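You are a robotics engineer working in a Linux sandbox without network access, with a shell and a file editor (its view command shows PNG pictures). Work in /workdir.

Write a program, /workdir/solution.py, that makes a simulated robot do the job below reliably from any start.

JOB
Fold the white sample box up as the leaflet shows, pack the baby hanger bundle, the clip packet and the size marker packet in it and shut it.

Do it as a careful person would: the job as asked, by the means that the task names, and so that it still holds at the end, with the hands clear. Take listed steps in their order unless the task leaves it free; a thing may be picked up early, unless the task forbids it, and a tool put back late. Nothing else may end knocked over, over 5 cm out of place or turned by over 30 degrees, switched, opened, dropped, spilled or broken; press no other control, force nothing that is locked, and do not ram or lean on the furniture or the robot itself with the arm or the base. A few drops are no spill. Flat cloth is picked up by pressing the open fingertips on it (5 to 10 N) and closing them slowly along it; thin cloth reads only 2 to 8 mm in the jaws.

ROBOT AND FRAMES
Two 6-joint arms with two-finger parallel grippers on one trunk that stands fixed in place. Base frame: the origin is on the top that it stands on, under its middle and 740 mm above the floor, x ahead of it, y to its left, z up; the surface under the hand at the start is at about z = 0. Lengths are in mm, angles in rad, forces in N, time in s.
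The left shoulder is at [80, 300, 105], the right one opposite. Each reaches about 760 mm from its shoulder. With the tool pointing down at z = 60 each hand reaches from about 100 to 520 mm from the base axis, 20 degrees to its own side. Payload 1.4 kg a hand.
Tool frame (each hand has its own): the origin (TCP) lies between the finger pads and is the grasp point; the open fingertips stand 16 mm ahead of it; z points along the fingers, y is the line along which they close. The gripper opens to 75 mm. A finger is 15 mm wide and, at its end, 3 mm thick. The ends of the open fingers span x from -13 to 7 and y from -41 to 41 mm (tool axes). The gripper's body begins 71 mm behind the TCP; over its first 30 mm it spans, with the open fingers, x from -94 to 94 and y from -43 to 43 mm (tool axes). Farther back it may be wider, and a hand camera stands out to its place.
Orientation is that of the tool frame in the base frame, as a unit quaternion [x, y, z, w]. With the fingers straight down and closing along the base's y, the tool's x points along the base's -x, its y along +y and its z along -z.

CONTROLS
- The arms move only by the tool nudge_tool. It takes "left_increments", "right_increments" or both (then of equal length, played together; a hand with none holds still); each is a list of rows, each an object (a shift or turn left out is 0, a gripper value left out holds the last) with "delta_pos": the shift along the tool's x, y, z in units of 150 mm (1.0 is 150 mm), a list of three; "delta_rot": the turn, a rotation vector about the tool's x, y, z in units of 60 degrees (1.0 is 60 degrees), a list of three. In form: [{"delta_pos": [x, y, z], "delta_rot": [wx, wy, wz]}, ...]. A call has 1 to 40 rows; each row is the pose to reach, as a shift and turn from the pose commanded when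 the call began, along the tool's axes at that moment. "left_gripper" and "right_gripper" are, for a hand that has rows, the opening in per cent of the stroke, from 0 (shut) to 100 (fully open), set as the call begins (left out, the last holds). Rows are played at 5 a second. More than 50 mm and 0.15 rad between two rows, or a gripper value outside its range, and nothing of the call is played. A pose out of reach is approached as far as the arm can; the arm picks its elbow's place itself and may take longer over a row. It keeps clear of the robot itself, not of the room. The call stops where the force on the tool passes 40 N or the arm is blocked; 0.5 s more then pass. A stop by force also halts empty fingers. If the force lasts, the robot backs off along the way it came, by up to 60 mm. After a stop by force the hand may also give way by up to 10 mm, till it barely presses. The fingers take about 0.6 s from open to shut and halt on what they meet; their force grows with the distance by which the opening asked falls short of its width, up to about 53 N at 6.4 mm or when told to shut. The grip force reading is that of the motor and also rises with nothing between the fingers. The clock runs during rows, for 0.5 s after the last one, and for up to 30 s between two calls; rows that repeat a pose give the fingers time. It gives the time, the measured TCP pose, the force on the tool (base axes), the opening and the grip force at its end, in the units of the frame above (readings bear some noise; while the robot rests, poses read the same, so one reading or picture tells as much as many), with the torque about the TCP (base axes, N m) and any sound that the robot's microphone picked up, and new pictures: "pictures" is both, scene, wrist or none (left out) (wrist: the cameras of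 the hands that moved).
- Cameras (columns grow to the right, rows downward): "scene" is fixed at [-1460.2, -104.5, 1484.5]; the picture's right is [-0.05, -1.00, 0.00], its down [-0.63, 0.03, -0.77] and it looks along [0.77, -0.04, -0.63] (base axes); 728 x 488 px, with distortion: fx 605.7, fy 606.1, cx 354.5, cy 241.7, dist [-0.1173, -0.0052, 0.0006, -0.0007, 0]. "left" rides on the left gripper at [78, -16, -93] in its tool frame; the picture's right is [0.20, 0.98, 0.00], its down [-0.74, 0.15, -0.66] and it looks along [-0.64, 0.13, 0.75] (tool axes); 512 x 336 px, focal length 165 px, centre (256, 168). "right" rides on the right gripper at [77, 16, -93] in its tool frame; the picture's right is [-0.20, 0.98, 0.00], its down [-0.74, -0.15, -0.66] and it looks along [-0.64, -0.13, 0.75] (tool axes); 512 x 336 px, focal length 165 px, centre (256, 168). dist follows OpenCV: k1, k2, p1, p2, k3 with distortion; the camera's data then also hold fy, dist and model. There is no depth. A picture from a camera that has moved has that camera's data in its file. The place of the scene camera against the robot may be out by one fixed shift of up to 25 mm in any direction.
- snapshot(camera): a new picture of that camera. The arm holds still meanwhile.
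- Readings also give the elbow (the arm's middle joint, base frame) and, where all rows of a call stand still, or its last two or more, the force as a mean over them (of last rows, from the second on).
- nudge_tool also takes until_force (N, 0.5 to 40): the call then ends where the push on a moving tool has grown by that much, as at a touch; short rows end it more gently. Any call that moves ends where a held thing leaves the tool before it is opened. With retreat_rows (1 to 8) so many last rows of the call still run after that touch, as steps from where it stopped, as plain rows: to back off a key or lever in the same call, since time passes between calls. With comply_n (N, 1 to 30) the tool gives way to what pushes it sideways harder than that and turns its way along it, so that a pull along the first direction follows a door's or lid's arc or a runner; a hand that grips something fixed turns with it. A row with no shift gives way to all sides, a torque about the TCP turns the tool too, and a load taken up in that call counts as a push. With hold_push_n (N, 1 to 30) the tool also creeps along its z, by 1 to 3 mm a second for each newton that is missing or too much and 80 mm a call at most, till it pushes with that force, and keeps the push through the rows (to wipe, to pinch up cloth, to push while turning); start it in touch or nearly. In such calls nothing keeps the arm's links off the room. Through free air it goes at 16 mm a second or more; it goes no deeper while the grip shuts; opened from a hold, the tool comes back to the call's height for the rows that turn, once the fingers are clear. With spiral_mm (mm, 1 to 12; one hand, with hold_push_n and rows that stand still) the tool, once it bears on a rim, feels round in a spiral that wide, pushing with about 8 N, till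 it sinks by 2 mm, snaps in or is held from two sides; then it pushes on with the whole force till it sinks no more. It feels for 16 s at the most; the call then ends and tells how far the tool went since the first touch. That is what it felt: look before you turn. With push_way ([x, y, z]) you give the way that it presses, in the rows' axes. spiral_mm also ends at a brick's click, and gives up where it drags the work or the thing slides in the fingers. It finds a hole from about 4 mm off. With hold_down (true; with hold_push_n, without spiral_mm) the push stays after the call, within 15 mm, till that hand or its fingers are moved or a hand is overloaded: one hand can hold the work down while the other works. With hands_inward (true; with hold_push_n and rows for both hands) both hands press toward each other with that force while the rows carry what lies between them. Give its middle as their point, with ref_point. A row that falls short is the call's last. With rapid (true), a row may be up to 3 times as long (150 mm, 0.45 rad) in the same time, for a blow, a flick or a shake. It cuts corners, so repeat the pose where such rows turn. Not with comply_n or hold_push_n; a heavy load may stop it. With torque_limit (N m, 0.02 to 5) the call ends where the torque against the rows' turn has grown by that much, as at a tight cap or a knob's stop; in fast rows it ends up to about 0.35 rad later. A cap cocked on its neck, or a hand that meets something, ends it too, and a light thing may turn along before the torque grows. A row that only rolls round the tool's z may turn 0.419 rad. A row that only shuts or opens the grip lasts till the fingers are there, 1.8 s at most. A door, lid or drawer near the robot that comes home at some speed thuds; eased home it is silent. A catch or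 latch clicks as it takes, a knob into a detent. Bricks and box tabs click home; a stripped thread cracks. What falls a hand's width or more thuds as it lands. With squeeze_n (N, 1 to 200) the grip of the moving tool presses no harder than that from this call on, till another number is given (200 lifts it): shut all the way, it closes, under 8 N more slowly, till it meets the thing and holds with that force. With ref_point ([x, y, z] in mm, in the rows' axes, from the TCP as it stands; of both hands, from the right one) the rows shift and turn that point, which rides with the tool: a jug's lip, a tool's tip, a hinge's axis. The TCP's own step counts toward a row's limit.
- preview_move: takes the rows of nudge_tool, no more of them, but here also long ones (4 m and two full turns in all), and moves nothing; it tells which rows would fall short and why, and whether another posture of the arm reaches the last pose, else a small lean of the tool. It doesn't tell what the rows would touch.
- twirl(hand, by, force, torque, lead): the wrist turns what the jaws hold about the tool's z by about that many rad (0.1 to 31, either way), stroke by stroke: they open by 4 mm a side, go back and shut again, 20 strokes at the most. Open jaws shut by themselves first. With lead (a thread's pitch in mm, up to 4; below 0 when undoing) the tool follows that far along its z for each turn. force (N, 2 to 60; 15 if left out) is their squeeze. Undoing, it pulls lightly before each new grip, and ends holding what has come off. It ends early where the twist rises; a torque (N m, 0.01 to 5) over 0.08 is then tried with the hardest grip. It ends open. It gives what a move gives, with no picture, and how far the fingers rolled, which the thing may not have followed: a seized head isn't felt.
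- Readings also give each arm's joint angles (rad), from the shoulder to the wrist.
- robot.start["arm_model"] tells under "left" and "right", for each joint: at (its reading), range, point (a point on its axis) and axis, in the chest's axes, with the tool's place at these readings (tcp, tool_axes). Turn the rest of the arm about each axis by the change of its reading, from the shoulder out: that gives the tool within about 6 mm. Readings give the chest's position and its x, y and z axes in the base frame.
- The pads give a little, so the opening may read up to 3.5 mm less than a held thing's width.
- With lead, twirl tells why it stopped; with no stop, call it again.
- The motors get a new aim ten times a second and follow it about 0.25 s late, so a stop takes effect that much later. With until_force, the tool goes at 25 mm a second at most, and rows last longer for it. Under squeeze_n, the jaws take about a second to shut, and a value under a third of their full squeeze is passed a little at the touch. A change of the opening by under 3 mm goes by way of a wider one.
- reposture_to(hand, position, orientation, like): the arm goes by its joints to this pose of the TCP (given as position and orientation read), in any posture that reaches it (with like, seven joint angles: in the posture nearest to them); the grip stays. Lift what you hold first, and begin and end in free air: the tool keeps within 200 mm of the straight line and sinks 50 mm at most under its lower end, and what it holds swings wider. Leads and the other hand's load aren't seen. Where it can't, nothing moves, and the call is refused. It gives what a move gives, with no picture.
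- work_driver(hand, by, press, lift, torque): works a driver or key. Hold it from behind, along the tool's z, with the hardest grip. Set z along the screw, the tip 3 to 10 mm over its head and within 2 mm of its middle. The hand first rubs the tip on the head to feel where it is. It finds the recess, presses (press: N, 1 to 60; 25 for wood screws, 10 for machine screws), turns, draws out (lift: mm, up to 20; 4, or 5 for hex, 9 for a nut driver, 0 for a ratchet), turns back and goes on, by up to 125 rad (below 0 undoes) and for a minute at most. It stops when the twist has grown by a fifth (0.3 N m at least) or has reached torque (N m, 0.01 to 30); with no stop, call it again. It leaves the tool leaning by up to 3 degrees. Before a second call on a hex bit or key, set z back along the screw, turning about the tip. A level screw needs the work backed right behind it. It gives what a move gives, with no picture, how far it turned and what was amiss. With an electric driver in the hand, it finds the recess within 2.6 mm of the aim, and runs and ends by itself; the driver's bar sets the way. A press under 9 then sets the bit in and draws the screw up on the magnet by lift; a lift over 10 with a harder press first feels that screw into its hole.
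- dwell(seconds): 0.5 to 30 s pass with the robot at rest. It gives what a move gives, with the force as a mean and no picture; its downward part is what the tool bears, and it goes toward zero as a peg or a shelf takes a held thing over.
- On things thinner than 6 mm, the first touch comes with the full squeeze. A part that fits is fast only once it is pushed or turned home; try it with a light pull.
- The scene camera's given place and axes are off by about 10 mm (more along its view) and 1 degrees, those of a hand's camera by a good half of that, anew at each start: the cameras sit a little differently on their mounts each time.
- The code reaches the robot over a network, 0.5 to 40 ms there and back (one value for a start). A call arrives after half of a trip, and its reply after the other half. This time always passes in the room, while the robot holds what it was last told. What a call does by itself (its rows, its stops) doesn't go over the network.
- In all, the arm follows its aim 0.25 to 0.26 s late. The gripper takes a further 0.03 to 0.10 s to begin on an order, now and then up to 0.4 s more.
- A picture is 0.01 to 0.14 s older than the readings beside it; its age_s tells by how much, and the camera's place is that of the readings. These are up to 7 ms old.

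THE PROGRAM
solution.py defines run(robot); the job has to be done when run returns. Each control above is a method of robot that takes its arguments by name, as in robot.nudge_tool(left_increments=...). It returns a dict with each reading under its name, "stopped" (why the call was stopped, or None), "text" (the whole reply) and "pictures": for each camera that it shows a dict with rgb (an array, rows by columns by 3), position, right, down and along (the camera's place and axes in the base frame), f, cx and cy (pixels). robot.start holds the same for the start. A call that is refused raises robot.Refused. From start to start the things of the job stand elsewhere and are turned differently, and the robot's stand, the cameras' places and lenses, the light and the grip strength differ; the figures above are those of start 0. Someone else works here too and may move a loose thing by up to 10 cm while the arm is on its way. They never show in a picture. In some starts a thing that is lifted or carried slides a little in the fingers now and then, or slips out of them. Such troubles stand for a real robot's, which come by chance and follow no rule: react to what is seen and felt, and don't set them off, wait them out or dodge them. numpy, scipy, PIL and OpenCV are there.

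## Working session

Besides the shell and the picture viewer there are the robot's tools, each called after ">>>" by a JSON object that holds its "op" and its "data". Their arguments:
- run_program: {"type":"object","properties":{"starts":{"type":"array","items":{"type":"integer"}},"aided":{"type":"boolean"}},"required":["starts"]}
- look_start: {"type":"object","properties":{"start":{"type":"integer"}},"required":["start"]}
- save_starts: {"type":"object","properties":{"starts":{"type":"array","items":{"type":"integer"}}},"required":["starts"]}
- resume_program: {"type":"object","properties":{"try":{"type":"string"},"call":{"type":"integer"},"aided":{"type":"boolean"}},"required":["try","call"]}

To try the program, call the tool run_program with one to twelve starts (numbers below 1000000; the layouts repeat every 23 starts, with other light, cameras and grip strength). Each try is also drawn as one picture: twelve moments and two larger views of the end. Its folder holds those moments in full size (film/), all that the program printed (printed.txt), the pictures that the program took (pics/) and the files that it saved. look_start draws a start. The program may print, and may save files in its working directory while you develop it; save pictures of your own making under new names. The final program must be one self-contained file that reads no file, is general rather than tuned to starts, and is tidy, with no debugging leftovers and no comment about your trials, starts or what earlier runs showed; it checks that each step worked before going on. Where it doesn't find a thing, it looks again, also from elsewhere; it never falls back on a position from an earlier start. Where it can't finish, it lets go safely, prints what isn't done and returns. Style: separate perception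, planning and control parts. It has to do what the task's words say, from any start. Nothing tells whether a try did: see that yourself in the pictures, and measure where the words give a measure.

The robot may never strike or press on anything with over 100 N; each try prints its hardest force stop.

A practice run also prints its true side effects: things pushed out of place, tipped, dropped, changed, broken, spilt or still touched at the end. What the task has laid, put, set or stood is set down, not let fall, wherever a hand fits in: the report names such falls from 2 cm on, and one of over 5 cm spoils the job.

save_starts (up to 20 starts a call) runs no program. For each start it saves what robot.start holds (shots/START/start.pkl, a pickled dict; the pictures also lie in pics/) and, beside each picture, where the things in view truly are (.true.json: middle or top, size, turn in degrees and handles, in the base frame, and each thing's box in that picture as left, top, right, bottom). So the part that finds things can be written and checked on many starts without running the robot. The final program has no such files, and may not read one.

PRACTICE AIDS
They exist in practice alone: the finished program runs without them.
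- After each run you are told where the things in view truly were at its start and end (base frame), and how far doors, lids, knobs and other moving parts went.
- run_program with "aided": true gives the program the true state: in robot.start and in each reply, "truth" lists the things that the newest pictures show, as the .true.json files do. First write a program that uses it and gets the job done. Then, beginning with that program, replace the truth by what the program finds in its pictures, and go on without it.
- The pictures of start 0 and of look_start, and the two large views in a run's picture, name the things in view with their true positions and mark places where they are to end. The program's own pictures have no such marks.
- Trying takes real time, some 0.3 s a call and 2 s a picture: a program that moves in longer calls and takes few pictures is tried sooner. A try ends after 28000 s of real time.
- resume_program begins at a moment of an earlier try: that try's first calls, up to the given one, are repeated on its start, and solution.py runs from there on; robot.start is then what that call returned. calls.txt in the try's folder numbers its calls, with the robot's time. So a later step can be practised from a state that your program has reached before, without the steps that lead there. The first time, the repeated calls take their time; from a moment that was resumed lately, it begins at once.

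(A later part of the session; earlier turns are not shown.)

```bash
cd /workdir && cat src/g_job.py; cat dev.sh; ls
```

```text
# ======================================================================================
# The job
# ======================================================================================

FRONT_PLACE = work_place(497, -85, 47)
BACK_PLACE = work_place(520, -65, 50)
WING_PLACE = work_place(700, -85, 50)
TUCK_PLACE = work_place(600, -45, 30)
PACKING_PLACE = work_place(570, -40, 30)
CLOSING_PLACE = work_place(395, -15, 27)
PARKING_PLACE = work_place(130, 160, 0)


class Job:
    def __init__(self, rig):
        self.rig, self.world = rig, rig.world
        self.eyes = Eyes(rig)
        self.hands = Hands(rig, self.eyes)

    def steps(self):
        return [('find the box and the things', self.find_all), ('make room for the box', self.make_room),
                ('fold the sides up', self.fold_sides), ('crease the inner wall', self.crease_inner_wall),
                ('fold the front ears in', self.fold_front_ears), ('fold the front wall up', self.fold_front_wall),
                ('roll the inner wall over', self.lock_front), ('fold the back ears in', self.fold_back_ears),
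                ('fold the wings', self.fold_wings), ('fold the tuck', self.fold_tuck),
                ('fold the back wall up', self.fold_back_wall), ('pack the things', self.pack),
                ('shut the lid', self.shut)]

    def angle(self, name):
        return unrolled(self.world.box, name).angles[name]

    def until(self, done, action, check, tries):
        """Repeat an action, and a look at what it did, till a condition holds."""
        for _ in range(tries):
            if done():
                return
            try:
                action()
            except Failure as trouble:
                print(f'trying again, as {trouble}')
                self.hands.let_go()
            check()
        if not done():
            raise Failure(f'{tries} tries did not do it')

    def fold(self, name, wanted, action, tries, watch=(), slack=0):
        """Repeat an action till a crease is seen to be folded by an angle; after some tries a little less will do."""
        def check():
            self.eyes.look(dict.fromkeys(watch, 20) | {name: 60})

        with contextlib.suppress(Failure):
            self.until(lambda: self.angle(name) >= wanted, action, check, 2)
        self.until(lambda: self.angle(name) >= wanted - slack, action, check, tries - 2)

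    def bring(self, wanted, actions):
        """Slide the box to where some actions are in reach."""
        world = self.world
        goal = choose_place(world, world.box, wanted, actions)
        self.until(lambda: np.all(np.less(gap(world.box.place, goal), (16, 5))), lambda: self.hands.slide(goal),
                   self.eyes.look, 8)

    def find_all(self):
        self.eyes.survey()
        for name in ITEMS:
            if not self.eyes.spot(name, self.eyes.surveyed):
                self.eyes.search(name)

    def footprints(self):
        """The box as it lies and at the places where it will lie next, each with a margin."""
        box, later = self.world.box, dict.fromkeys(SIDES + FRONT, 90.0)
        if box.angles['back wall'] > 10:
            return [(box.folded({'back wall': 0.0}), 15.0)]
        if box.angles['front wall'] < 45:
            return [(box, 15.0), (Box(FRONT_PLACE), 35.0)]
        return [(box, 15.0), (Box(WING_PLACE, later), 50.0), (Box(TUCK_PLACE, later), 40.0)]

    def move_item(self, name, targets):
        """One move that brings a thing to one of the targets, or else nearer to the right hand."""
        world, arms = self.world, self.rig.arms
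        start = world.items[name]
        if targets and transfer_choice(world, 'right', name, start, targets).best(world, alone=True)[0] < 2 * POOR:
            self.hands.rest(arms['left'])
            return self.hands.transfer(arms['right'], name, targets)
        sights = [card_sight(view, world.errors) for view in self.eyes.surveyed if view.hand]
        spots = parking_places(world, sights, name, self.footprints(), PARKING_PLACE)
        costs = {hand: transfer_choice(world, hand, name, start, *spots).best(world, alone=True)[0] for hand in HANDS}
        hand = min(HANDS, key=lambda each: min(costs[each], 2 * POOR) + np.linalg.norm(start[:3, 3] - ARM_BASE[each]) / 50)
        self.hands.rest(arms[other_hand(hand)])
        if costs[hand] < 2 * POOR:
            return self.hands.transfer(arms[hand], name, *spots)
        return self.hands.drag(arms[hand], name)

    def make_room(self, fetch=False):
        """Park the things that lie in the box's way; with fetch also those that the box would cut off."""
        def clear(name):
            points = self.world.item_points(name)
            beyond_box = apply(inverse(self.world.box.place), points)[:, 1].max() < -100
            return not (fetch and beyond_box) and all(box_distance(points, box).min() > margin - 10
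                                                      for box, margin in self.footprints())

        for name in ITEMS:
            self.until(lambda: clear(name), lambda: self.move_item(name, []), lambda: None, 6)
        self.hands.rest(self.hands.left)

    def lift(self, name, least):
        self.fold(name, least, lambda: self.hands.stroke(name), 8, slack=4)

    def fold_sides(self):
        """Lift the sides that are in reach, so that the box can be slid by them to where the rest is in reach."""
        costs = {name: lifting_cost(self.world, self.world.box, name) for name in SIDES}
        self.lift(min(SIDES, key=costs.get), 48)
        self.bring(FRONT_PLACE, sides_choices)
        for name in sorted(SIDES, key=self.angle):
            self.lift(name, 48)
        for name in SIDES:
            self.fold(name, 84, lambda: self.hands.bend_side(name), 4, slack=2)

    def crease_inner_wall(self):
        def stroke():
            self.bring(FRONT_PLACE, front_choices)
            self.hands.stroke('inner wall')

        self.fold('inner wall', 55, stroke, 9, slack=2)

    def pinned(self, action, *arguments):
        self.hands.pin()
        action(*arguments)

    def fold_ears(self, names):
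        for name in names[::-1]:
            self.fold(name, 79, lambda: self.pinned(self.hands.bend_ear, name), 6, slack=4)

    def fold_front_ears(self):
        self.eyes.look(dict.fromkeys(FRONT_EARS, 30))
        self.fold_ears(FRONT_EARS)

    def fold_front_wall(self):
        self.fold('front wall', 12, lambda: self.pinned(self.hands.break_front), 4, ['inner wall'])
        self.fold('front wall', 38, lambda: self.pinned(self.hands.raise_front), 4, ['inner wall'], slack=4)

    def lock_front(self):
        self.fold('front wall', 82, lambda: self.pinned(self.hands.roll_inner_wall), 4)

    def fold_back_ears(self):
        self.eyes.look(dict.fromkeys(BACK_EARS, 30))
        self.bring(BACK_PLACE, lambda box: ears_choices(box, BACK_EARS) + [pin_choice(box)])
        self.fold_ears(BACK_EARS)
        self.hands.rest(self.hands.left)

    def fold_wings(self):
        self.make_room(fetch=True)
        self.bring(WING_PLACE, lambda box: [choice(box, name) for name in WINGS for choice in (stroke_choice, wing_choice)])
        for name in WINGS[::-1]:
            self.lift(name, 46)
            self.fold(name, 86, lambda: self.hands.bend_wing(name), 4, slack=2)

    def fold_tuck(self):
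        self.bring(TUCK_PLACE, lambda box: [stroke_choice(box, 'tuck')])
        self.lift('tuck', 55)

    def fold_back_wall(self):
        self.bring(PACKING_PLACE, raising_choices)
        self.fold('back wall', 20, self.hands.raise_lid, 3)

    def packed(self, name, slack):
        """Whether a thing lies on the floor of the box, where it leaves room for the wings and the tuck."""
        x, y = apply(inverse(self.world.box.place), self.world.item_points(name))[:, :2].T
        return np.abs(x).max() < 104 + slack and y.min() > -79 - slack and y.max() < 87 + slack

    def pack(self):
        for name in ITEMS:
            def move():
                self.move_item(name, [self.world.box.place @ shift(z=CARD) @ place for place in PACKED[name]])

            self.until(lambda: self.packed(name, 7), move, lambda: None, 8)
            with contextlib.suppress(Failure):
                self.until(lambda: self.packed(name, 0), move, lambda: None, 1)
            self.until(lambda: self.packed(name, 7), move, lambda: None, 4)

    def tuck_lid_in(self):
        hands, eyes = self.hands, self.eyes
        if self.world.box.swing > SWING_REST + 20:
            hands.let_go()
            eyes.look({'back wall': 60, 'lid': 45, 'tuck': 45})
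        if self.world.box.swing < 100:
            self.bring(CLOSING_PLACE, closing_choices)
        if self.world.box.swing < SWING_OVER:
            hands.push_lid()
            eyes.look({'lid': 12})
        holding = hands.straddle_hinge()
        eyes.look({'lid': 12})
        hands.tuck_in(holding)

    def shut(self):
        world, spans = self.world, {'lid': 21, 'tuck': 54}
        self.until(lambda: tuck_inside(world.box), self.tuck_lid_in, lambda: self.eyes.look(spans), 4)
        self.hands.press_lid()
        self.eyes.look({'lid': 21})
        self.until(lambda: world.box.swing > 173, self.hands.press_lid, lambda: self.eyes.look({'lid': 21}), 2)

    def withdraw(self):
        self.hands.let_go()
        for arm in self.rig.arms.values():
            with contextlib.suppress(Failure):
                self.hands.rest(arm)


def run(robot):
    job = Job(Rig(robot, World()))
    steps = job.steps()
    for index, (_, step) in enumerate(steps):
        try:
            step()
        except Failure as trouble:
            print(f'Gave up, as {trouble}. Not done: {", ".join(what for what, _ in steps[index:])}.')
            break
    job.withdraw()
#!/bin/sh
# usage: dev.sh "python statements for CFG" [experiment file]
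cd /workdir; cat src/[a-g]_*.py exp/dev.py $2 > solution.py; echo "CFG.update($1)" >> solution.py; python3 -m py_compile solution.py
__pycache__
a1.py
a2.py
a3.py
a4.py
a5.py
a6.py
a7.py
a8.py
all.sh
dev.sh
ed.py
exp
g.sh
lay.py
lg.sh
load.txt
mk.sh
mont.py
old
p1.py
p2.py
p3.py
p4.py
p5.py
p6.py
p7.py
p8.py
p9.py
pics
pl.py
pt.py
pv.py
runs
sh.sh
shots
solution.py
src
start0
t1.py
t2.py
t3.py
topv.py
tr.py
v
x.sh
```

```bash
cd /workdir && sed -n 1,470p src/c_planning.py
```

```text
# ======================================================================================
# Planning: clearance and free paths
# ======================================================================================

# Spheres (x, y, z, radius) round the gripper and round one finger, in tool axes.
BODY_SPHERES = np.array([(x, y, -88, 19) for x in (-76, -45, -14) for y in (-25, 25)]
                        + [(x, y, -77, 7) for x in (-88, -66, -44, -22, 0) for y in (-37, 37)]
                        + [(-45, 0, -115, 35), (-45, 0, -145, 35), (30, 0, -108, 20), (58, 0, -104, 20)], float)
CAMERA_SPHERE = {'left': (80, -16, -100, 24), 'right': (80, 16, -100, 24)}
FINGER_SPHERES = np.array([(2, 3, -15, 4), (-16, 3, -15, 4), (-34, 3, -15, 4), (-2, 8, -40, 8), (-28, 8, -40, 8),
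                           (-54, 8, -40, 8), (-5, 12, -60, 12), (-38, 12, -60, 12), (-72, 12, -60, 12)], float)
POLE_SPHERES = np.array([(0, 0, 10, 55), (0, 0, 60, 40)] + [(-0.3 * z, 0, z, 32) for z in range(100, 600, 40)], float)
BASE_RADIUS, SHOULDER_RADIUS = 42.0, 95.0
ARM_MARGIN = np.array([0, 0, 0, 20.0])
JOINT_LEVERS = np.array([400.0, 380.0, 330.0, 200.0, 160.0, 90.0])
# The middle four joints of postures with the hand drawn in: low, half up and high.
DRAWN_IN = np.radians([(-8, 110, 78, 0), (-25, 100, 80, 0), (-35, 85, 75, 0)])


def arm_spheres(hand, q, opening):
    """Centres and radii of spheres that cover an arm from its shoulder to near its fingertips."""
    points, axes, tool = chain(hand, q)
    fingers = FINGER_SPHERES + (0, opening / 2, 0, 0)
    on_tool = np.vstack([fingers, fingers * (1, -1, 1, 1), BODY_SPHERES, CAMERA_SPHERE[hand]])
    centres = [on_tool[:, :3] @ np.swapaxes(tool[..., :3, :3], -1, -2) + tool[..., None, :3, 3]]
    radii = [on_tool[:, 3]]
    shoulder, elbow, pitch, wrist = (points[..., k, None, :] for k in range(1, 5))
    forearm = elbow + 0.057 * (pitch - elbow) - 0.231 * np.cross(axes[..., 2, None, :], pitch - elbow)
    motor = wrist + 66 * axes[..., 4, None, :]
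    for start, end, shares, radius in ((wrist, motor, (0, 0.5, 1), 38), (motor, pitch, (0.5, 1), 38),
                                       (pitch, forearm, (0.2, 0.4, 0.6, 0.8, 1), 34),
                                       (elbow, shoulder, (0, 0.2, 0.4, 0.6, 0.8), 38)):
        shares = np.array(shares, float)[:, None]
        centres.append(start * (1 - shares) + end * shares)
        radii.append(np.full(len(shares), radius))
    return np.concatenate(centres, -2), np.concatenate(radii)


def segment_distance(points, start, end):
    way = end - start
    share = np.clip(((points - start) * way).sum(-1) / ((way * way).sum(-1) + 1e-9), 0, 1)
    return np.linalg.norm(points - start - share[..., None] * way, axis=-1)


def self_clearance(hand, q):
    """How far an arm stays outside the zones that the robot keeps free round its upper arm, its base and the trunk."""
    points, _, tool = chain(hand, q)
    marks = np.array([(*CAMERA_SPHERE[hand][:3], 72, 92), (-94, 0, -88, 124, 135), (0, 0, -88, 104, 115),
                      (0, 40, 0, 80, 92), (0, -40, 0, 80, 92)], float)
    places = marks[:, :3] @ np.swapaxes(tool[..., :3, :3], -1, -2) + tool[..., None, :3, 3]
    to_arm = segment_distance(places, points[..., None, 1, :], points[..., None, 2, :]) - marks[:, 3]
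    to_base = segment_distance(places, ARM_BASE[hand] - 150 * Z, ARM_BASE[hand]) - marks[:, 4]
    to_trunk = segment_distance(np.zeros(2), points[..., 2:4, :2], points[..., 3:5, :2]).min(-1) - 108
    wrist = points[..., 4, :] - ARM_BASE[hand]
    ahead = wrist[..., 0] * np.cos(q[..., 0]) + wrist[..., 1] * np.sin(q[..., 0]) - 60
    return np.min([to_arm.min(-1), to_base.min(-1), to_trunk, ahead, 3 * (156 - np.degrees(q[..., 2]))], 0)


def base_spheres(hand):
    return np.array([(*ARM_BASE[hand][:2], z, BASE_RADIUS) for z in (20, 60, 110)])


def standing_spheres(hand, q, opening):
    """Spheres round an arm that stands still; the robot also keeps the other arm away from between its fingers."""
    centres, radii = arm_spheres(hand, q, opening)
    return np.vstack([np.r_[tool_pose(hand, q)[:3, 3], 38.0], np.c_[centres, radii]])


def sphere_distance(points, spheres):
    distances = cdist(points.reshape(-1, 3), spheres[:, :3])
    distances -= spheres[:, 3]
    return distances.min(-1).reshape(points.shape[:-1])


def leaflet_distance(points, leaflet):
    if leaflet is None:
        return np.full(points.shape[:-1], 1e3)
    x, y, z = np.moveaxis((points - leaflet[:3, 3]) @ leaflet[:3, :3], -1, 0)
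    face = z * sind(LEAFLET_LEAN) - (y + LEAFLET_DEPTH / 2) * cosd(LEAFLET_LEAN)
    return beyond(np.stack([np.abs(x) - LEAFLET_WIDTH / 2, np.maximum(face, y - LEAFLET_DEPTH / 2),
                            z - LEAFLET_HEIGHT], -1))


def box_distance(points, box, touched=()):
    nearest = np.full(points.shape[:-1], 1e3)
    for (name, panel), frame in zip(PANELS.items(), [] if box is None else box.frames()):
        if name not in touched:
            nearest = np.minimum(nearest, panel.distance(frame, points))
    return nearest


class World:
    """What is known of the things on the table and of the arms."""

    def __init__(self):
        self.box = self.leaflet = None
        self.items = {}
        self.errors = dict.fromkeys(HANDS, USUAL_ERRORS)
        self.bodies = {}

    def distance(self, hand, points, box, touched=(), alone=False):
        """How far points of an arm are from the table, the leaflet, the box and the rest of the robot; if alone,
        only the shoulder of the other arm counts."""
        other = other_hand(hand)
        body = np.r_[ARM_BASE[other] + 45 * Z, SHOULDER_RADIUS] if alone else self.bodies[other] + ARM_MARGIN
        robot = np.vstack([POLE_SPHERES, base_spheres(other), body])
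        return np.min([points[..., 2], sphere_distance(points, robot), leaflet_distance(points, self.leaflet),
                       box_distance(points, box, touched)], 0)

    def clearance(self, hand, q, opening, box, touched=(), alone=False):
        centres, radii = arm_spheres(hand, q, opening)
        return (self.distance(hand, centres, box, touched, alone) - radii).min(-1)

    def room(self, hand, q, opening, load=()):
        """The clearance for travel, which also counts the fingertips and the points of a load (tool axes)."""
        tool = tool_pose(hand, q)
        points = np.array([FINGERTIP + (0, side * (opening / 2 + 1.5), 0) for side in (-1, 0, 1)] + list(load))
        points = points @ np.swapaxes(tool[..., :3, :3], -1, -2) + tool[..., None, :3, 3]
        tips = np.minimum(self.distance(hand, points, self.box) - 5, points[..., 2] - ITEM_HEIGHT).min(-1)
        if len(load):
            own = np.concatenate([segment_distance(points, *np.moveaxis(chain(hand, q)[0][..., None, 1:3, :], -2, 0)),
                                  sphere_distance(points, base_spheres(hand)) + 40], -1)
            tips = np.minimum(tips, own.min(-1) - 40)
        return np.min([tips, self.clearance(hand, q, opening, self.box), self_clearance(hand, q)], 0)

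    def screens(self, hand=None, body=None):
        """Spheres round the parts of the robot that may stand in a picture; a hand's camera knows its own gripper."""
        bodies = self.bodies | ({hand: (self.bodies[hand] if body is None else body)[-10:]} if hand else {})
        return np.vstack([POLE_SPHERES, *map(base_spheres, HANDS), *bodies.values()])

    def item_points(self, name, place=None):
        return apply(self.items[name] if place is None else place, outline_points(ITEMS[name].shape))

    def ground_room(self, points, without=()):
        """How far points (in rows) stay from the leaflet, the trunk and the things on the table."""
        room = np.minimum(leaflet_distance(points, self.leaflet), sphere_distance(points, POLE_SPHERES[:2]))
        for name in set(self.items) - set(without):
            room = np.minimum(room, sphere_distance(points, np.insert(self.item_points(name), 3, 4.0, 1)))
        return room.min(-1)


def joint_line(hand, postures, shift_a_row=36.0, turn_a_row=7.0):
    """Rows along straight lines in joint space."""
    rows = []
    for a, b in zip(postures, postures[1:]):
        tools = tool_pose(hand, np.linspace(a, b, 7))
        steps = np.array([gap(A, B) for A, B in zip(tools, tools[1:])]).max(0) * 6
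        count = int(max(steps[0] / shift_a_row, steps[1] / turn_a_row, np.degrees(np.abs(b - a).max()) / 9)) + 1
        rows += list(np.linspace(a, b, count + 1)[1:])
    return np.array(rows)


def find_path(room, start, goal, wanted):
    """Postures from start to goal between which room(postures) stays large: a roadmap that is checked lazily."""
    ends = np.array([start, goal])
    at_ends = room(ends) - 2

    def free(q):
        away = np.linalg.norm((q[:, None] - ends) * JOINT_LEVERS, axis=-1)
        return room(q) >= np.minimum((at_ends + 0.1 * away).min(1), wanted)

    def leg_free(a, b):
        return free(np.linspace(a, b, int(np.linalg.norm((b - a) * JOINT_LEVERS) / 12) + 3)).all()

    if leg_free(start, goal):
        return [start, goal]
    random = np.random.default_rng(0)
    for count in (250, 800, 2000):
        shares = random.choice([0, 0, 0.2, 0.4, 0.6, 0.8, 1, 1], (count, 1))
        nodes = start * (1 - shares) + goal * shares
        drawn_in = DRAWN_IN[random.choice(len(DRAWN_IN), count)]
        nodes[:, 1:5] += random.choice([0, 0.3, 0.6, 1], (count, 1)) * (drawn_in - nodes[:, 1:5])
        nodes += random.choice([10, 25, 50, 90], (count, 1)) / JOINT_LEVERS * random.normal(size=(count, 6))
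        nodes = np.clip(nodes, JOINT_LOW + 0.08, JOINT_HIGH - 0.08)
        nodes = np.vstack([ends, nodes[free(nodes)]])
        tree = KDTree(nodes * JOINT_LEVERS)
        lengths, near = (each[:, 1:] for each in tree.query(tree.data, min(25, len(nodes))))
        graph = csr_matrix(((lengths * (1 + lengths / 400)).ravel(), near.ravel(), near.shape[1] * np.arange(len(nodes) + 1)))
        graph.resize(len(nodes), len(nodes))
        graph, good = graph.maximum(graph.T), set()
        for _ in range(60):
            before, route = dijkstra(graph, indices=1, return_predecessors=True)[1], [0]
            while before[route[-1]] >= 0:
                route.append(before[route[-1]])
            if route[-1] != 1:
                break
            for a, b in set(zip(route, route[1:])) - good:
                if leg_free(nodes[a], nodes[b]):
                    good.add((a, b))
                else:
                    graph[a, b] = graph[b, a] = np.inf
            if good.issuperset(zip(route, route[1:])):
                path = [start]
                while len(route) > 1:
                    far = next(k for k in range(len(route) - 1, 0, -1) if k == 1 or leg_free(path[-1], nodes[route[k]]))
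                    route = route[far:]
                    path.append(nodes[route[0]])
                return path
    return None


def free_path(world, hand, start, goal, opening, load=()):
    for wanted in (18.0, 6.0):
        path = find_path(lambda q: world.room(hand, q, opening, load), start, goal, wanted)
        if path:
            return joint_line(hand, path)
    raise Failure(f'no free path for the {hand} arm')


# ======================================================================================
# Planning: where to look from
# ======================================================================================

def pan_posture(hand, bearing):
    """A posture close to the arm's base from which its camera looks out over the table."""
    return joints_for(hand, flat_pose(*ARM_BASE[hand][:2], bearing) @ shift(250, 0, 140) @ DOWN)


def rest_posture(hand):
    return pan_posture(hand, 10 if hand == 'left' else -75)


def aimed_postures(view, focus, distances, freedom, seed):
    """Random postures that have a point in the picture of a hand's camera; with more freedom, farther from its middle."""
    azimuth, elevation, distance, roll, nod, side = np.random.default_rng(seed).uniform(
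        (0, 30 - 18 * freedom, distances[0], -180, -28, -22 - 16 * freedom),
        (360, 88, distances[1] + 80 * freedom, 180, 4 + 10 * freedom, 22 + 16 * freedom), (6000 + 9000 * freedom, 6)).T
    axes = Rotation.from_euler('ZX', np.c_[azimuth, -90 - elevation], degrees=True)
    cameras = np.tile(np.eye(4), (len(azimuth), 1, 1))
    cameras[:, :3, 3] = focus - distance[:, None] * axes.apply(Z)
    cameras[:, :3, :3] = (axes * Rotation.from_euler('ZXY', np.c_[roll, nod, side], degrees=True)).as_matrix()
    postures = joints_for(view.hand, cameras @ inverse(view.mount))
    return postures[joint_margin(postures) > 9]


def view_postures(world, view, focus, start, distances, count):
    """Free postures, near ones first, from which a hand's camera has a point in its picture."""
    found = np.zeros((0, 6))
    for freedom, least in ((0, 0), (1, 0), (1, -15)):
        if len(found) < (6 if least else count):
            postures = aimed_postures(view, focus, distances, freedom, count - least)
            centres, radii = arm_spheres(view.hand, postures, STROKE)
            apart = (sphere_distance(centres, world.bodies[other_hand(view.hand)]) - radii)[:, :-3].min(-1)
            spare = np.minimum(world.room(view.hand, postures, STROKE) - 25, (apart - 70) / 2)
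            found = np.vstack([found, postures[spare > least]])
    if not len(found):
        raise Failure(f'the {view.hand} hand cannot look there')
    order = np.argsort(travel_cost(found, start))
    return found[np.r_[order[:count // 2], order[count // 2::max(1, len(order) * 2 // count)]][:count]]


def steep_view(world, view, focus, start):
    """The posture from which a hand's camera tells best where a point on the table lies."""
    postures = view_postures(world, view, focus, start, (150, 450), 80)
    offsets = (tool_pose(view.hand, postures) @ view.mount)[:, :3, 3] - focus
    return postures[np.argmin((offsets ** 2).sum(1) / offsets[:, 2] / 200 + 0.5 * travel_cost(postures, start))]


def travel_cost(postures, start):
    return np.linalg.norm((postures - start) * JOINT_LEVERS, axis=-1) / 400


def view_gains(world, view, unknowns, postures):
    """For each posture: the information about the unknowns that a picture from there should give."""
    readings = postures - joint_errors(view.hand, postures, world.errors[view.hand])
    return np.array([unknowns.gain(view.imagined(read, world.screens(view.hand, standing_spheres(view.hand, q, STROKE))),
                                   world.leaflet) for q, read in zip(postures, readings)])


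def view_costs(postures, start, taken, travel_weight):
    """Far postures take time, and those near one already taken tell little that is new."""
    return travel_weight * travel_cost(postures, start) + sum(np.exp(-(travel_cost(postures, q) / 0.3) ** 2) for q in taken)


def best_view(information, gains, measures, costs):
    """The view that leaves the least doubt in some measures (rows of factors of the unknowns), for its cost."""
    doubts = np.einsum('ij,njk,ik->n', measures, np.linalg.inv(information + gains), measures)
    return np.argmin(np.log(doubts) + costs)


def tip_measures(view, postures, box):
    """How the place of the fingertips on the box, at some postures, depends on its place and the hand's errors."""
    rows = []
    for q in postures:
        errors = view.imagined(q, None).error_screws(np.eye(4)) * (np.arange(18) // 6 != 1)[:, None]
        motions = np.vstack([-frame_screws(box.place)[[3, 4, 2]], errors])
        rows.append((np.cross(motions[:, :3], apply(tool_pose(view.hand, q), FINGERTIP)) + motions[:, 3:]).T)
    return np.vstack(rows)


# ======================================================================================
# Planning: choosing among ways to do an action
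# ======================================================================================

POOR = 6.0


class Key(NamedTuple):
    """A pose that an action passes, the box at that time, the panels it may touch and its push (force, point)."""
    tool: np.ndarray
    opening: float
    box: Box
    touched: tuple = ()
    push: tuple = (np.zeros(3), FINGERTIP)


class Choice:
    """The options for one action of a hand; keys(option) gives the poses that it passes."""

    def __init__(self, hand, options, keys, dislike=lambda option: 0.0):
        self.hand, self.options = hand, list(options)
        table = [keys(option) for option in self.options]
        self.keys = table[0]
        self.tools = np.array([[key.tool for key in row] for row in table])
        self.pushes = np.array([[key.push for key in row] for row in table])
        self.dislikes = np.array([dislike(option) for option in self.options])

    def key_costs(self, world, motion=np.eye(4), alone=False):
        """For each option and key: a cost for being near to joint limits and to obstacles, with all moved."""
        postures = joints_for(self.hand, inverse(base_error(self.hand, world.errors[self.hand])) @ motion @ self.tools)
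        costs = np.where(joint_margin(postures) < -3, 1000.0, 0.0)
        for k, key in enumerate(self.keys):
            open_options = np.flatnonzero(costs[:, :k + 1].max(1) < 1000)
            q, (forces, points) = postures[open_options, k], np.moveaxis(self.pushes[open_options, k], 1, 0)
            commands = (q - joint_errors(self.hand, q, world.errors[self.hand])
                        + joint_give(self.hand, q, forces @ motion[:3, :3].T, points))
            clearance = world.clearance(self.hand, q, key.opening, key.box.moved(motion @ key.box.place), key.touched, alone)
            shares = np.array([(joint_margin(commands) - 1) / 12, clearance / 16, self_clearance(self.hand, commands) / 20])
            costs[open_options, k] = (np.maximum(0, 1 - shares) ** 2 + 4 * (shares < 0)).sum(0)
        return costs

    def best(self, world, motion=np.eye(4), alone=False):
        costs = self.key_costs(world, motion, alone).sum(1) + self.dislikes
        return costs.min(), self.options[costs.argmin()]


def work_place(along, across, yaw):
    """A place in the strip of table that runs out from the trunk, past the right arm."""
    return turn(Z, -43) @ flat_pose(along, across, yaw + 43)


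def base_room(points):
    """How far the raised ones among some points of the box stay from the right arm's base."""
    return np.min(sphere_distance(points, base_spheres('right')), where=points[:, 2] > 12, initial=1e3)


def box_room(world, box, place, without=()):
    points = apply(place, outline_points(box.shape(), 20.0))
    return min(world.ground_room(points, without), base_room(points))


def lifting_cost(world, box, name):
    """How hard it is to lift a side where the box lies."""
    swept = np.vstack([apply(box.place, outline_points(box.folded({name: angle}).shape())) for angle in (20, 45, 70, 100, 130)])
    return stroke_choice(box, name).best(world)[0] + max(0.0, 20 - base_room(swept))


def choose_place(world, box, wanted, actions, without=()):
    """Where the box should lie for some actions: where it lies if that will do, else near the wanted place."""
    choices = actions(box.moved(np.eye(4)))

    def cost(place):
        room = box_room(world, box, place, without)
        return sum(choice.best(world, place, alone=True)[0] for choice in choices) + max(0.0, 25 - room) / 5

    steps = [shift(x=20), shift(x=-20), shift(y=25), shift(y=-25), turn(Z, 7), turn(Z, -7)]
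    best, least = wanted, cost(wanted)
    for _ in range(4):
        if least < 1.0:
            break
        costs = [cost(best @ step) + 0.3 for step in steps]
        if min(costs) >= least:
            break
        best, least = best @ steps[np.argmin(costs)], min(costs) - 0.3
    return box.place if cost(box.place) < least + 1.0 else best


def box_route(world, box, goal, without=()):
    """Places along which the box can slide to a goal without meeting anything, bent aside if need be."""
    start, routes = box.place, []
    turning = wrap(yaw_of(goal) - yaw_of(start))
    shares = np.linspace(0, 1, int(max(gap(start, goal)[0] / 50, abs(turning) / 12)) + 3)
    enough = min(12.0, box_room(world, box, start, without), box_room(world, box, goal, without))
    for change in [turning] + [turning - 360 * np.sign(turning)] * int(abs(turning) > 120):
        for bend in (0, -20, 20, -40, 40, -60, 60):
            middles = (start[:3, 3] + shares[:, None] * (goal - start)[:3, 3]
                       + np.minimum(1, 2 * np.sin(np.pi * shares))[:, None] * work_place(0, bend, 0)[:3, 3])
            route = [flat_pose(*middle[:2], yaw_of(start) + change * share) for middle, share in zip(middles, shares)]
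            room = min(box_room(world, box, place, without) for place in route)
            routes.append((max(0.0, enough - room) + abs(bend) / 20 + abs(change) / 100, route))
    return min(routes, key=lambda each: each[0])[1][1:]


# ======================================================================================
# Planning: how the hand meets the box
# ======================================================================================

PALM = np.array([-90.0, 0.0, -71.0])
PRESS = 20.0
LEANS = (-30, -15, 0, 15, 30)
GRIP_PLACES = ({name: (-55, -28, 0, 28, 55) for name in SIDES + ('tuck',)} | {name: (-22, 0, 22) for name in WINGS}
               | {name: (-30, -15, 0, 15, 30) for name in FRONT})


class Style(NamedTuple):
    """How the jaws stand across a crease: how far along it, leaning along it, and which finger is the inner one."""
    along: float
    lean: float
    flip: int

    def tool(self, frame, y, z, tilt=0.0, opening=0.0):
        """The tool with its inner fingertip at (y, z) of a crease frame, tilted inward."""
        return (frame @ shift(self.along, y, z) @ turn(X, tilt) @ shift(y=opening / 2) @ turn(Y, self.lean)
                @ turn(Z, 180 * self.flip) @ DOWN @ shift(*-FINGERTIP))

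    def stroking(self, crease, tilt, opening, y=-3.0):
        """The tool with its inner fingertip on the card beside a crease."""
        return self.tool(crease, y, CARD / 2, tilt, opening)

    def holding(self, crease, angle, radius, lead=0.0):
        """The tool in line with a panel, its fingertips at a distance from the crease."""
        return self.tool(crease @ turn(X, angle - 90), -CARD / 2, radius, lead, CARD)

    def inner(self, opening):
        return FINGERTIP + (0, (1 if self.flip else -1) * opening / 2, 0)

    def outer(self, opening):
        return self.inner(-opening)

    def pressing(self, force, opening):
        return -force * Z, self.inner(opening)

    def dislike(self):
        return 0.01 * abs(self.lean) + 0.002 * abs(self.along)


def styles(name, leans=LEANS):
    return [Style(*each) for each in itertools.product(GRIP_PLACES[name], leans, (0, 1))]


def reaching(hand, point, pitch, roll=0.0):
    """The tool with its fingertips at a point, pitched outward from the arm's base."""
    bearing = np.degrees(np.arctan2(*(point - ARM_BASE[hand])[1::-1]))
    return shift(*point) @ turn(Z, bearing) @ turn(Y, -pitch) @ turn(Z, roll) @ DOWN @ shift(*-FINGERTIP)


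def unrolled(box, name):
    """The box as it is once a fingertip presses by a panel's crease: the narrow wall top then lies flat."""
    if name != 'inner wall':
        return box
    return box.folded({'wall top': 0.0, name: box.angles['wall top'] + box.angles[name]})


def stroke_choice(box, name):
    """One fingertip presses beside the crease, the other takes the panel's edge, and the hand rolls inward."""
    crease, length = box.crease(name), PANELS[name].length
    touched = FRONT if name in FRONT else (name,)
    return Choice('right', styles(name, (-10, 0, 10) if name in FRONT else LEANS), lambda style: [
        Key(style.stroking(crease, -3, 70), 70, box, touched, style.pressing(PRESS, 70)),
        *[Key(style.stroking(crease, tilt, length, 0), length, box, touched, style.pressing(PRESS, length)) for tilt in (30, 60)],
        Key(style.holding(crease, 90, length + 15), 50, box, touched)], Style.dislike)


SIDE_OVER, SIDE_GRIP = 147.0, 30.0


def side_choice(box, name):
    crease = box.crease(name)
```

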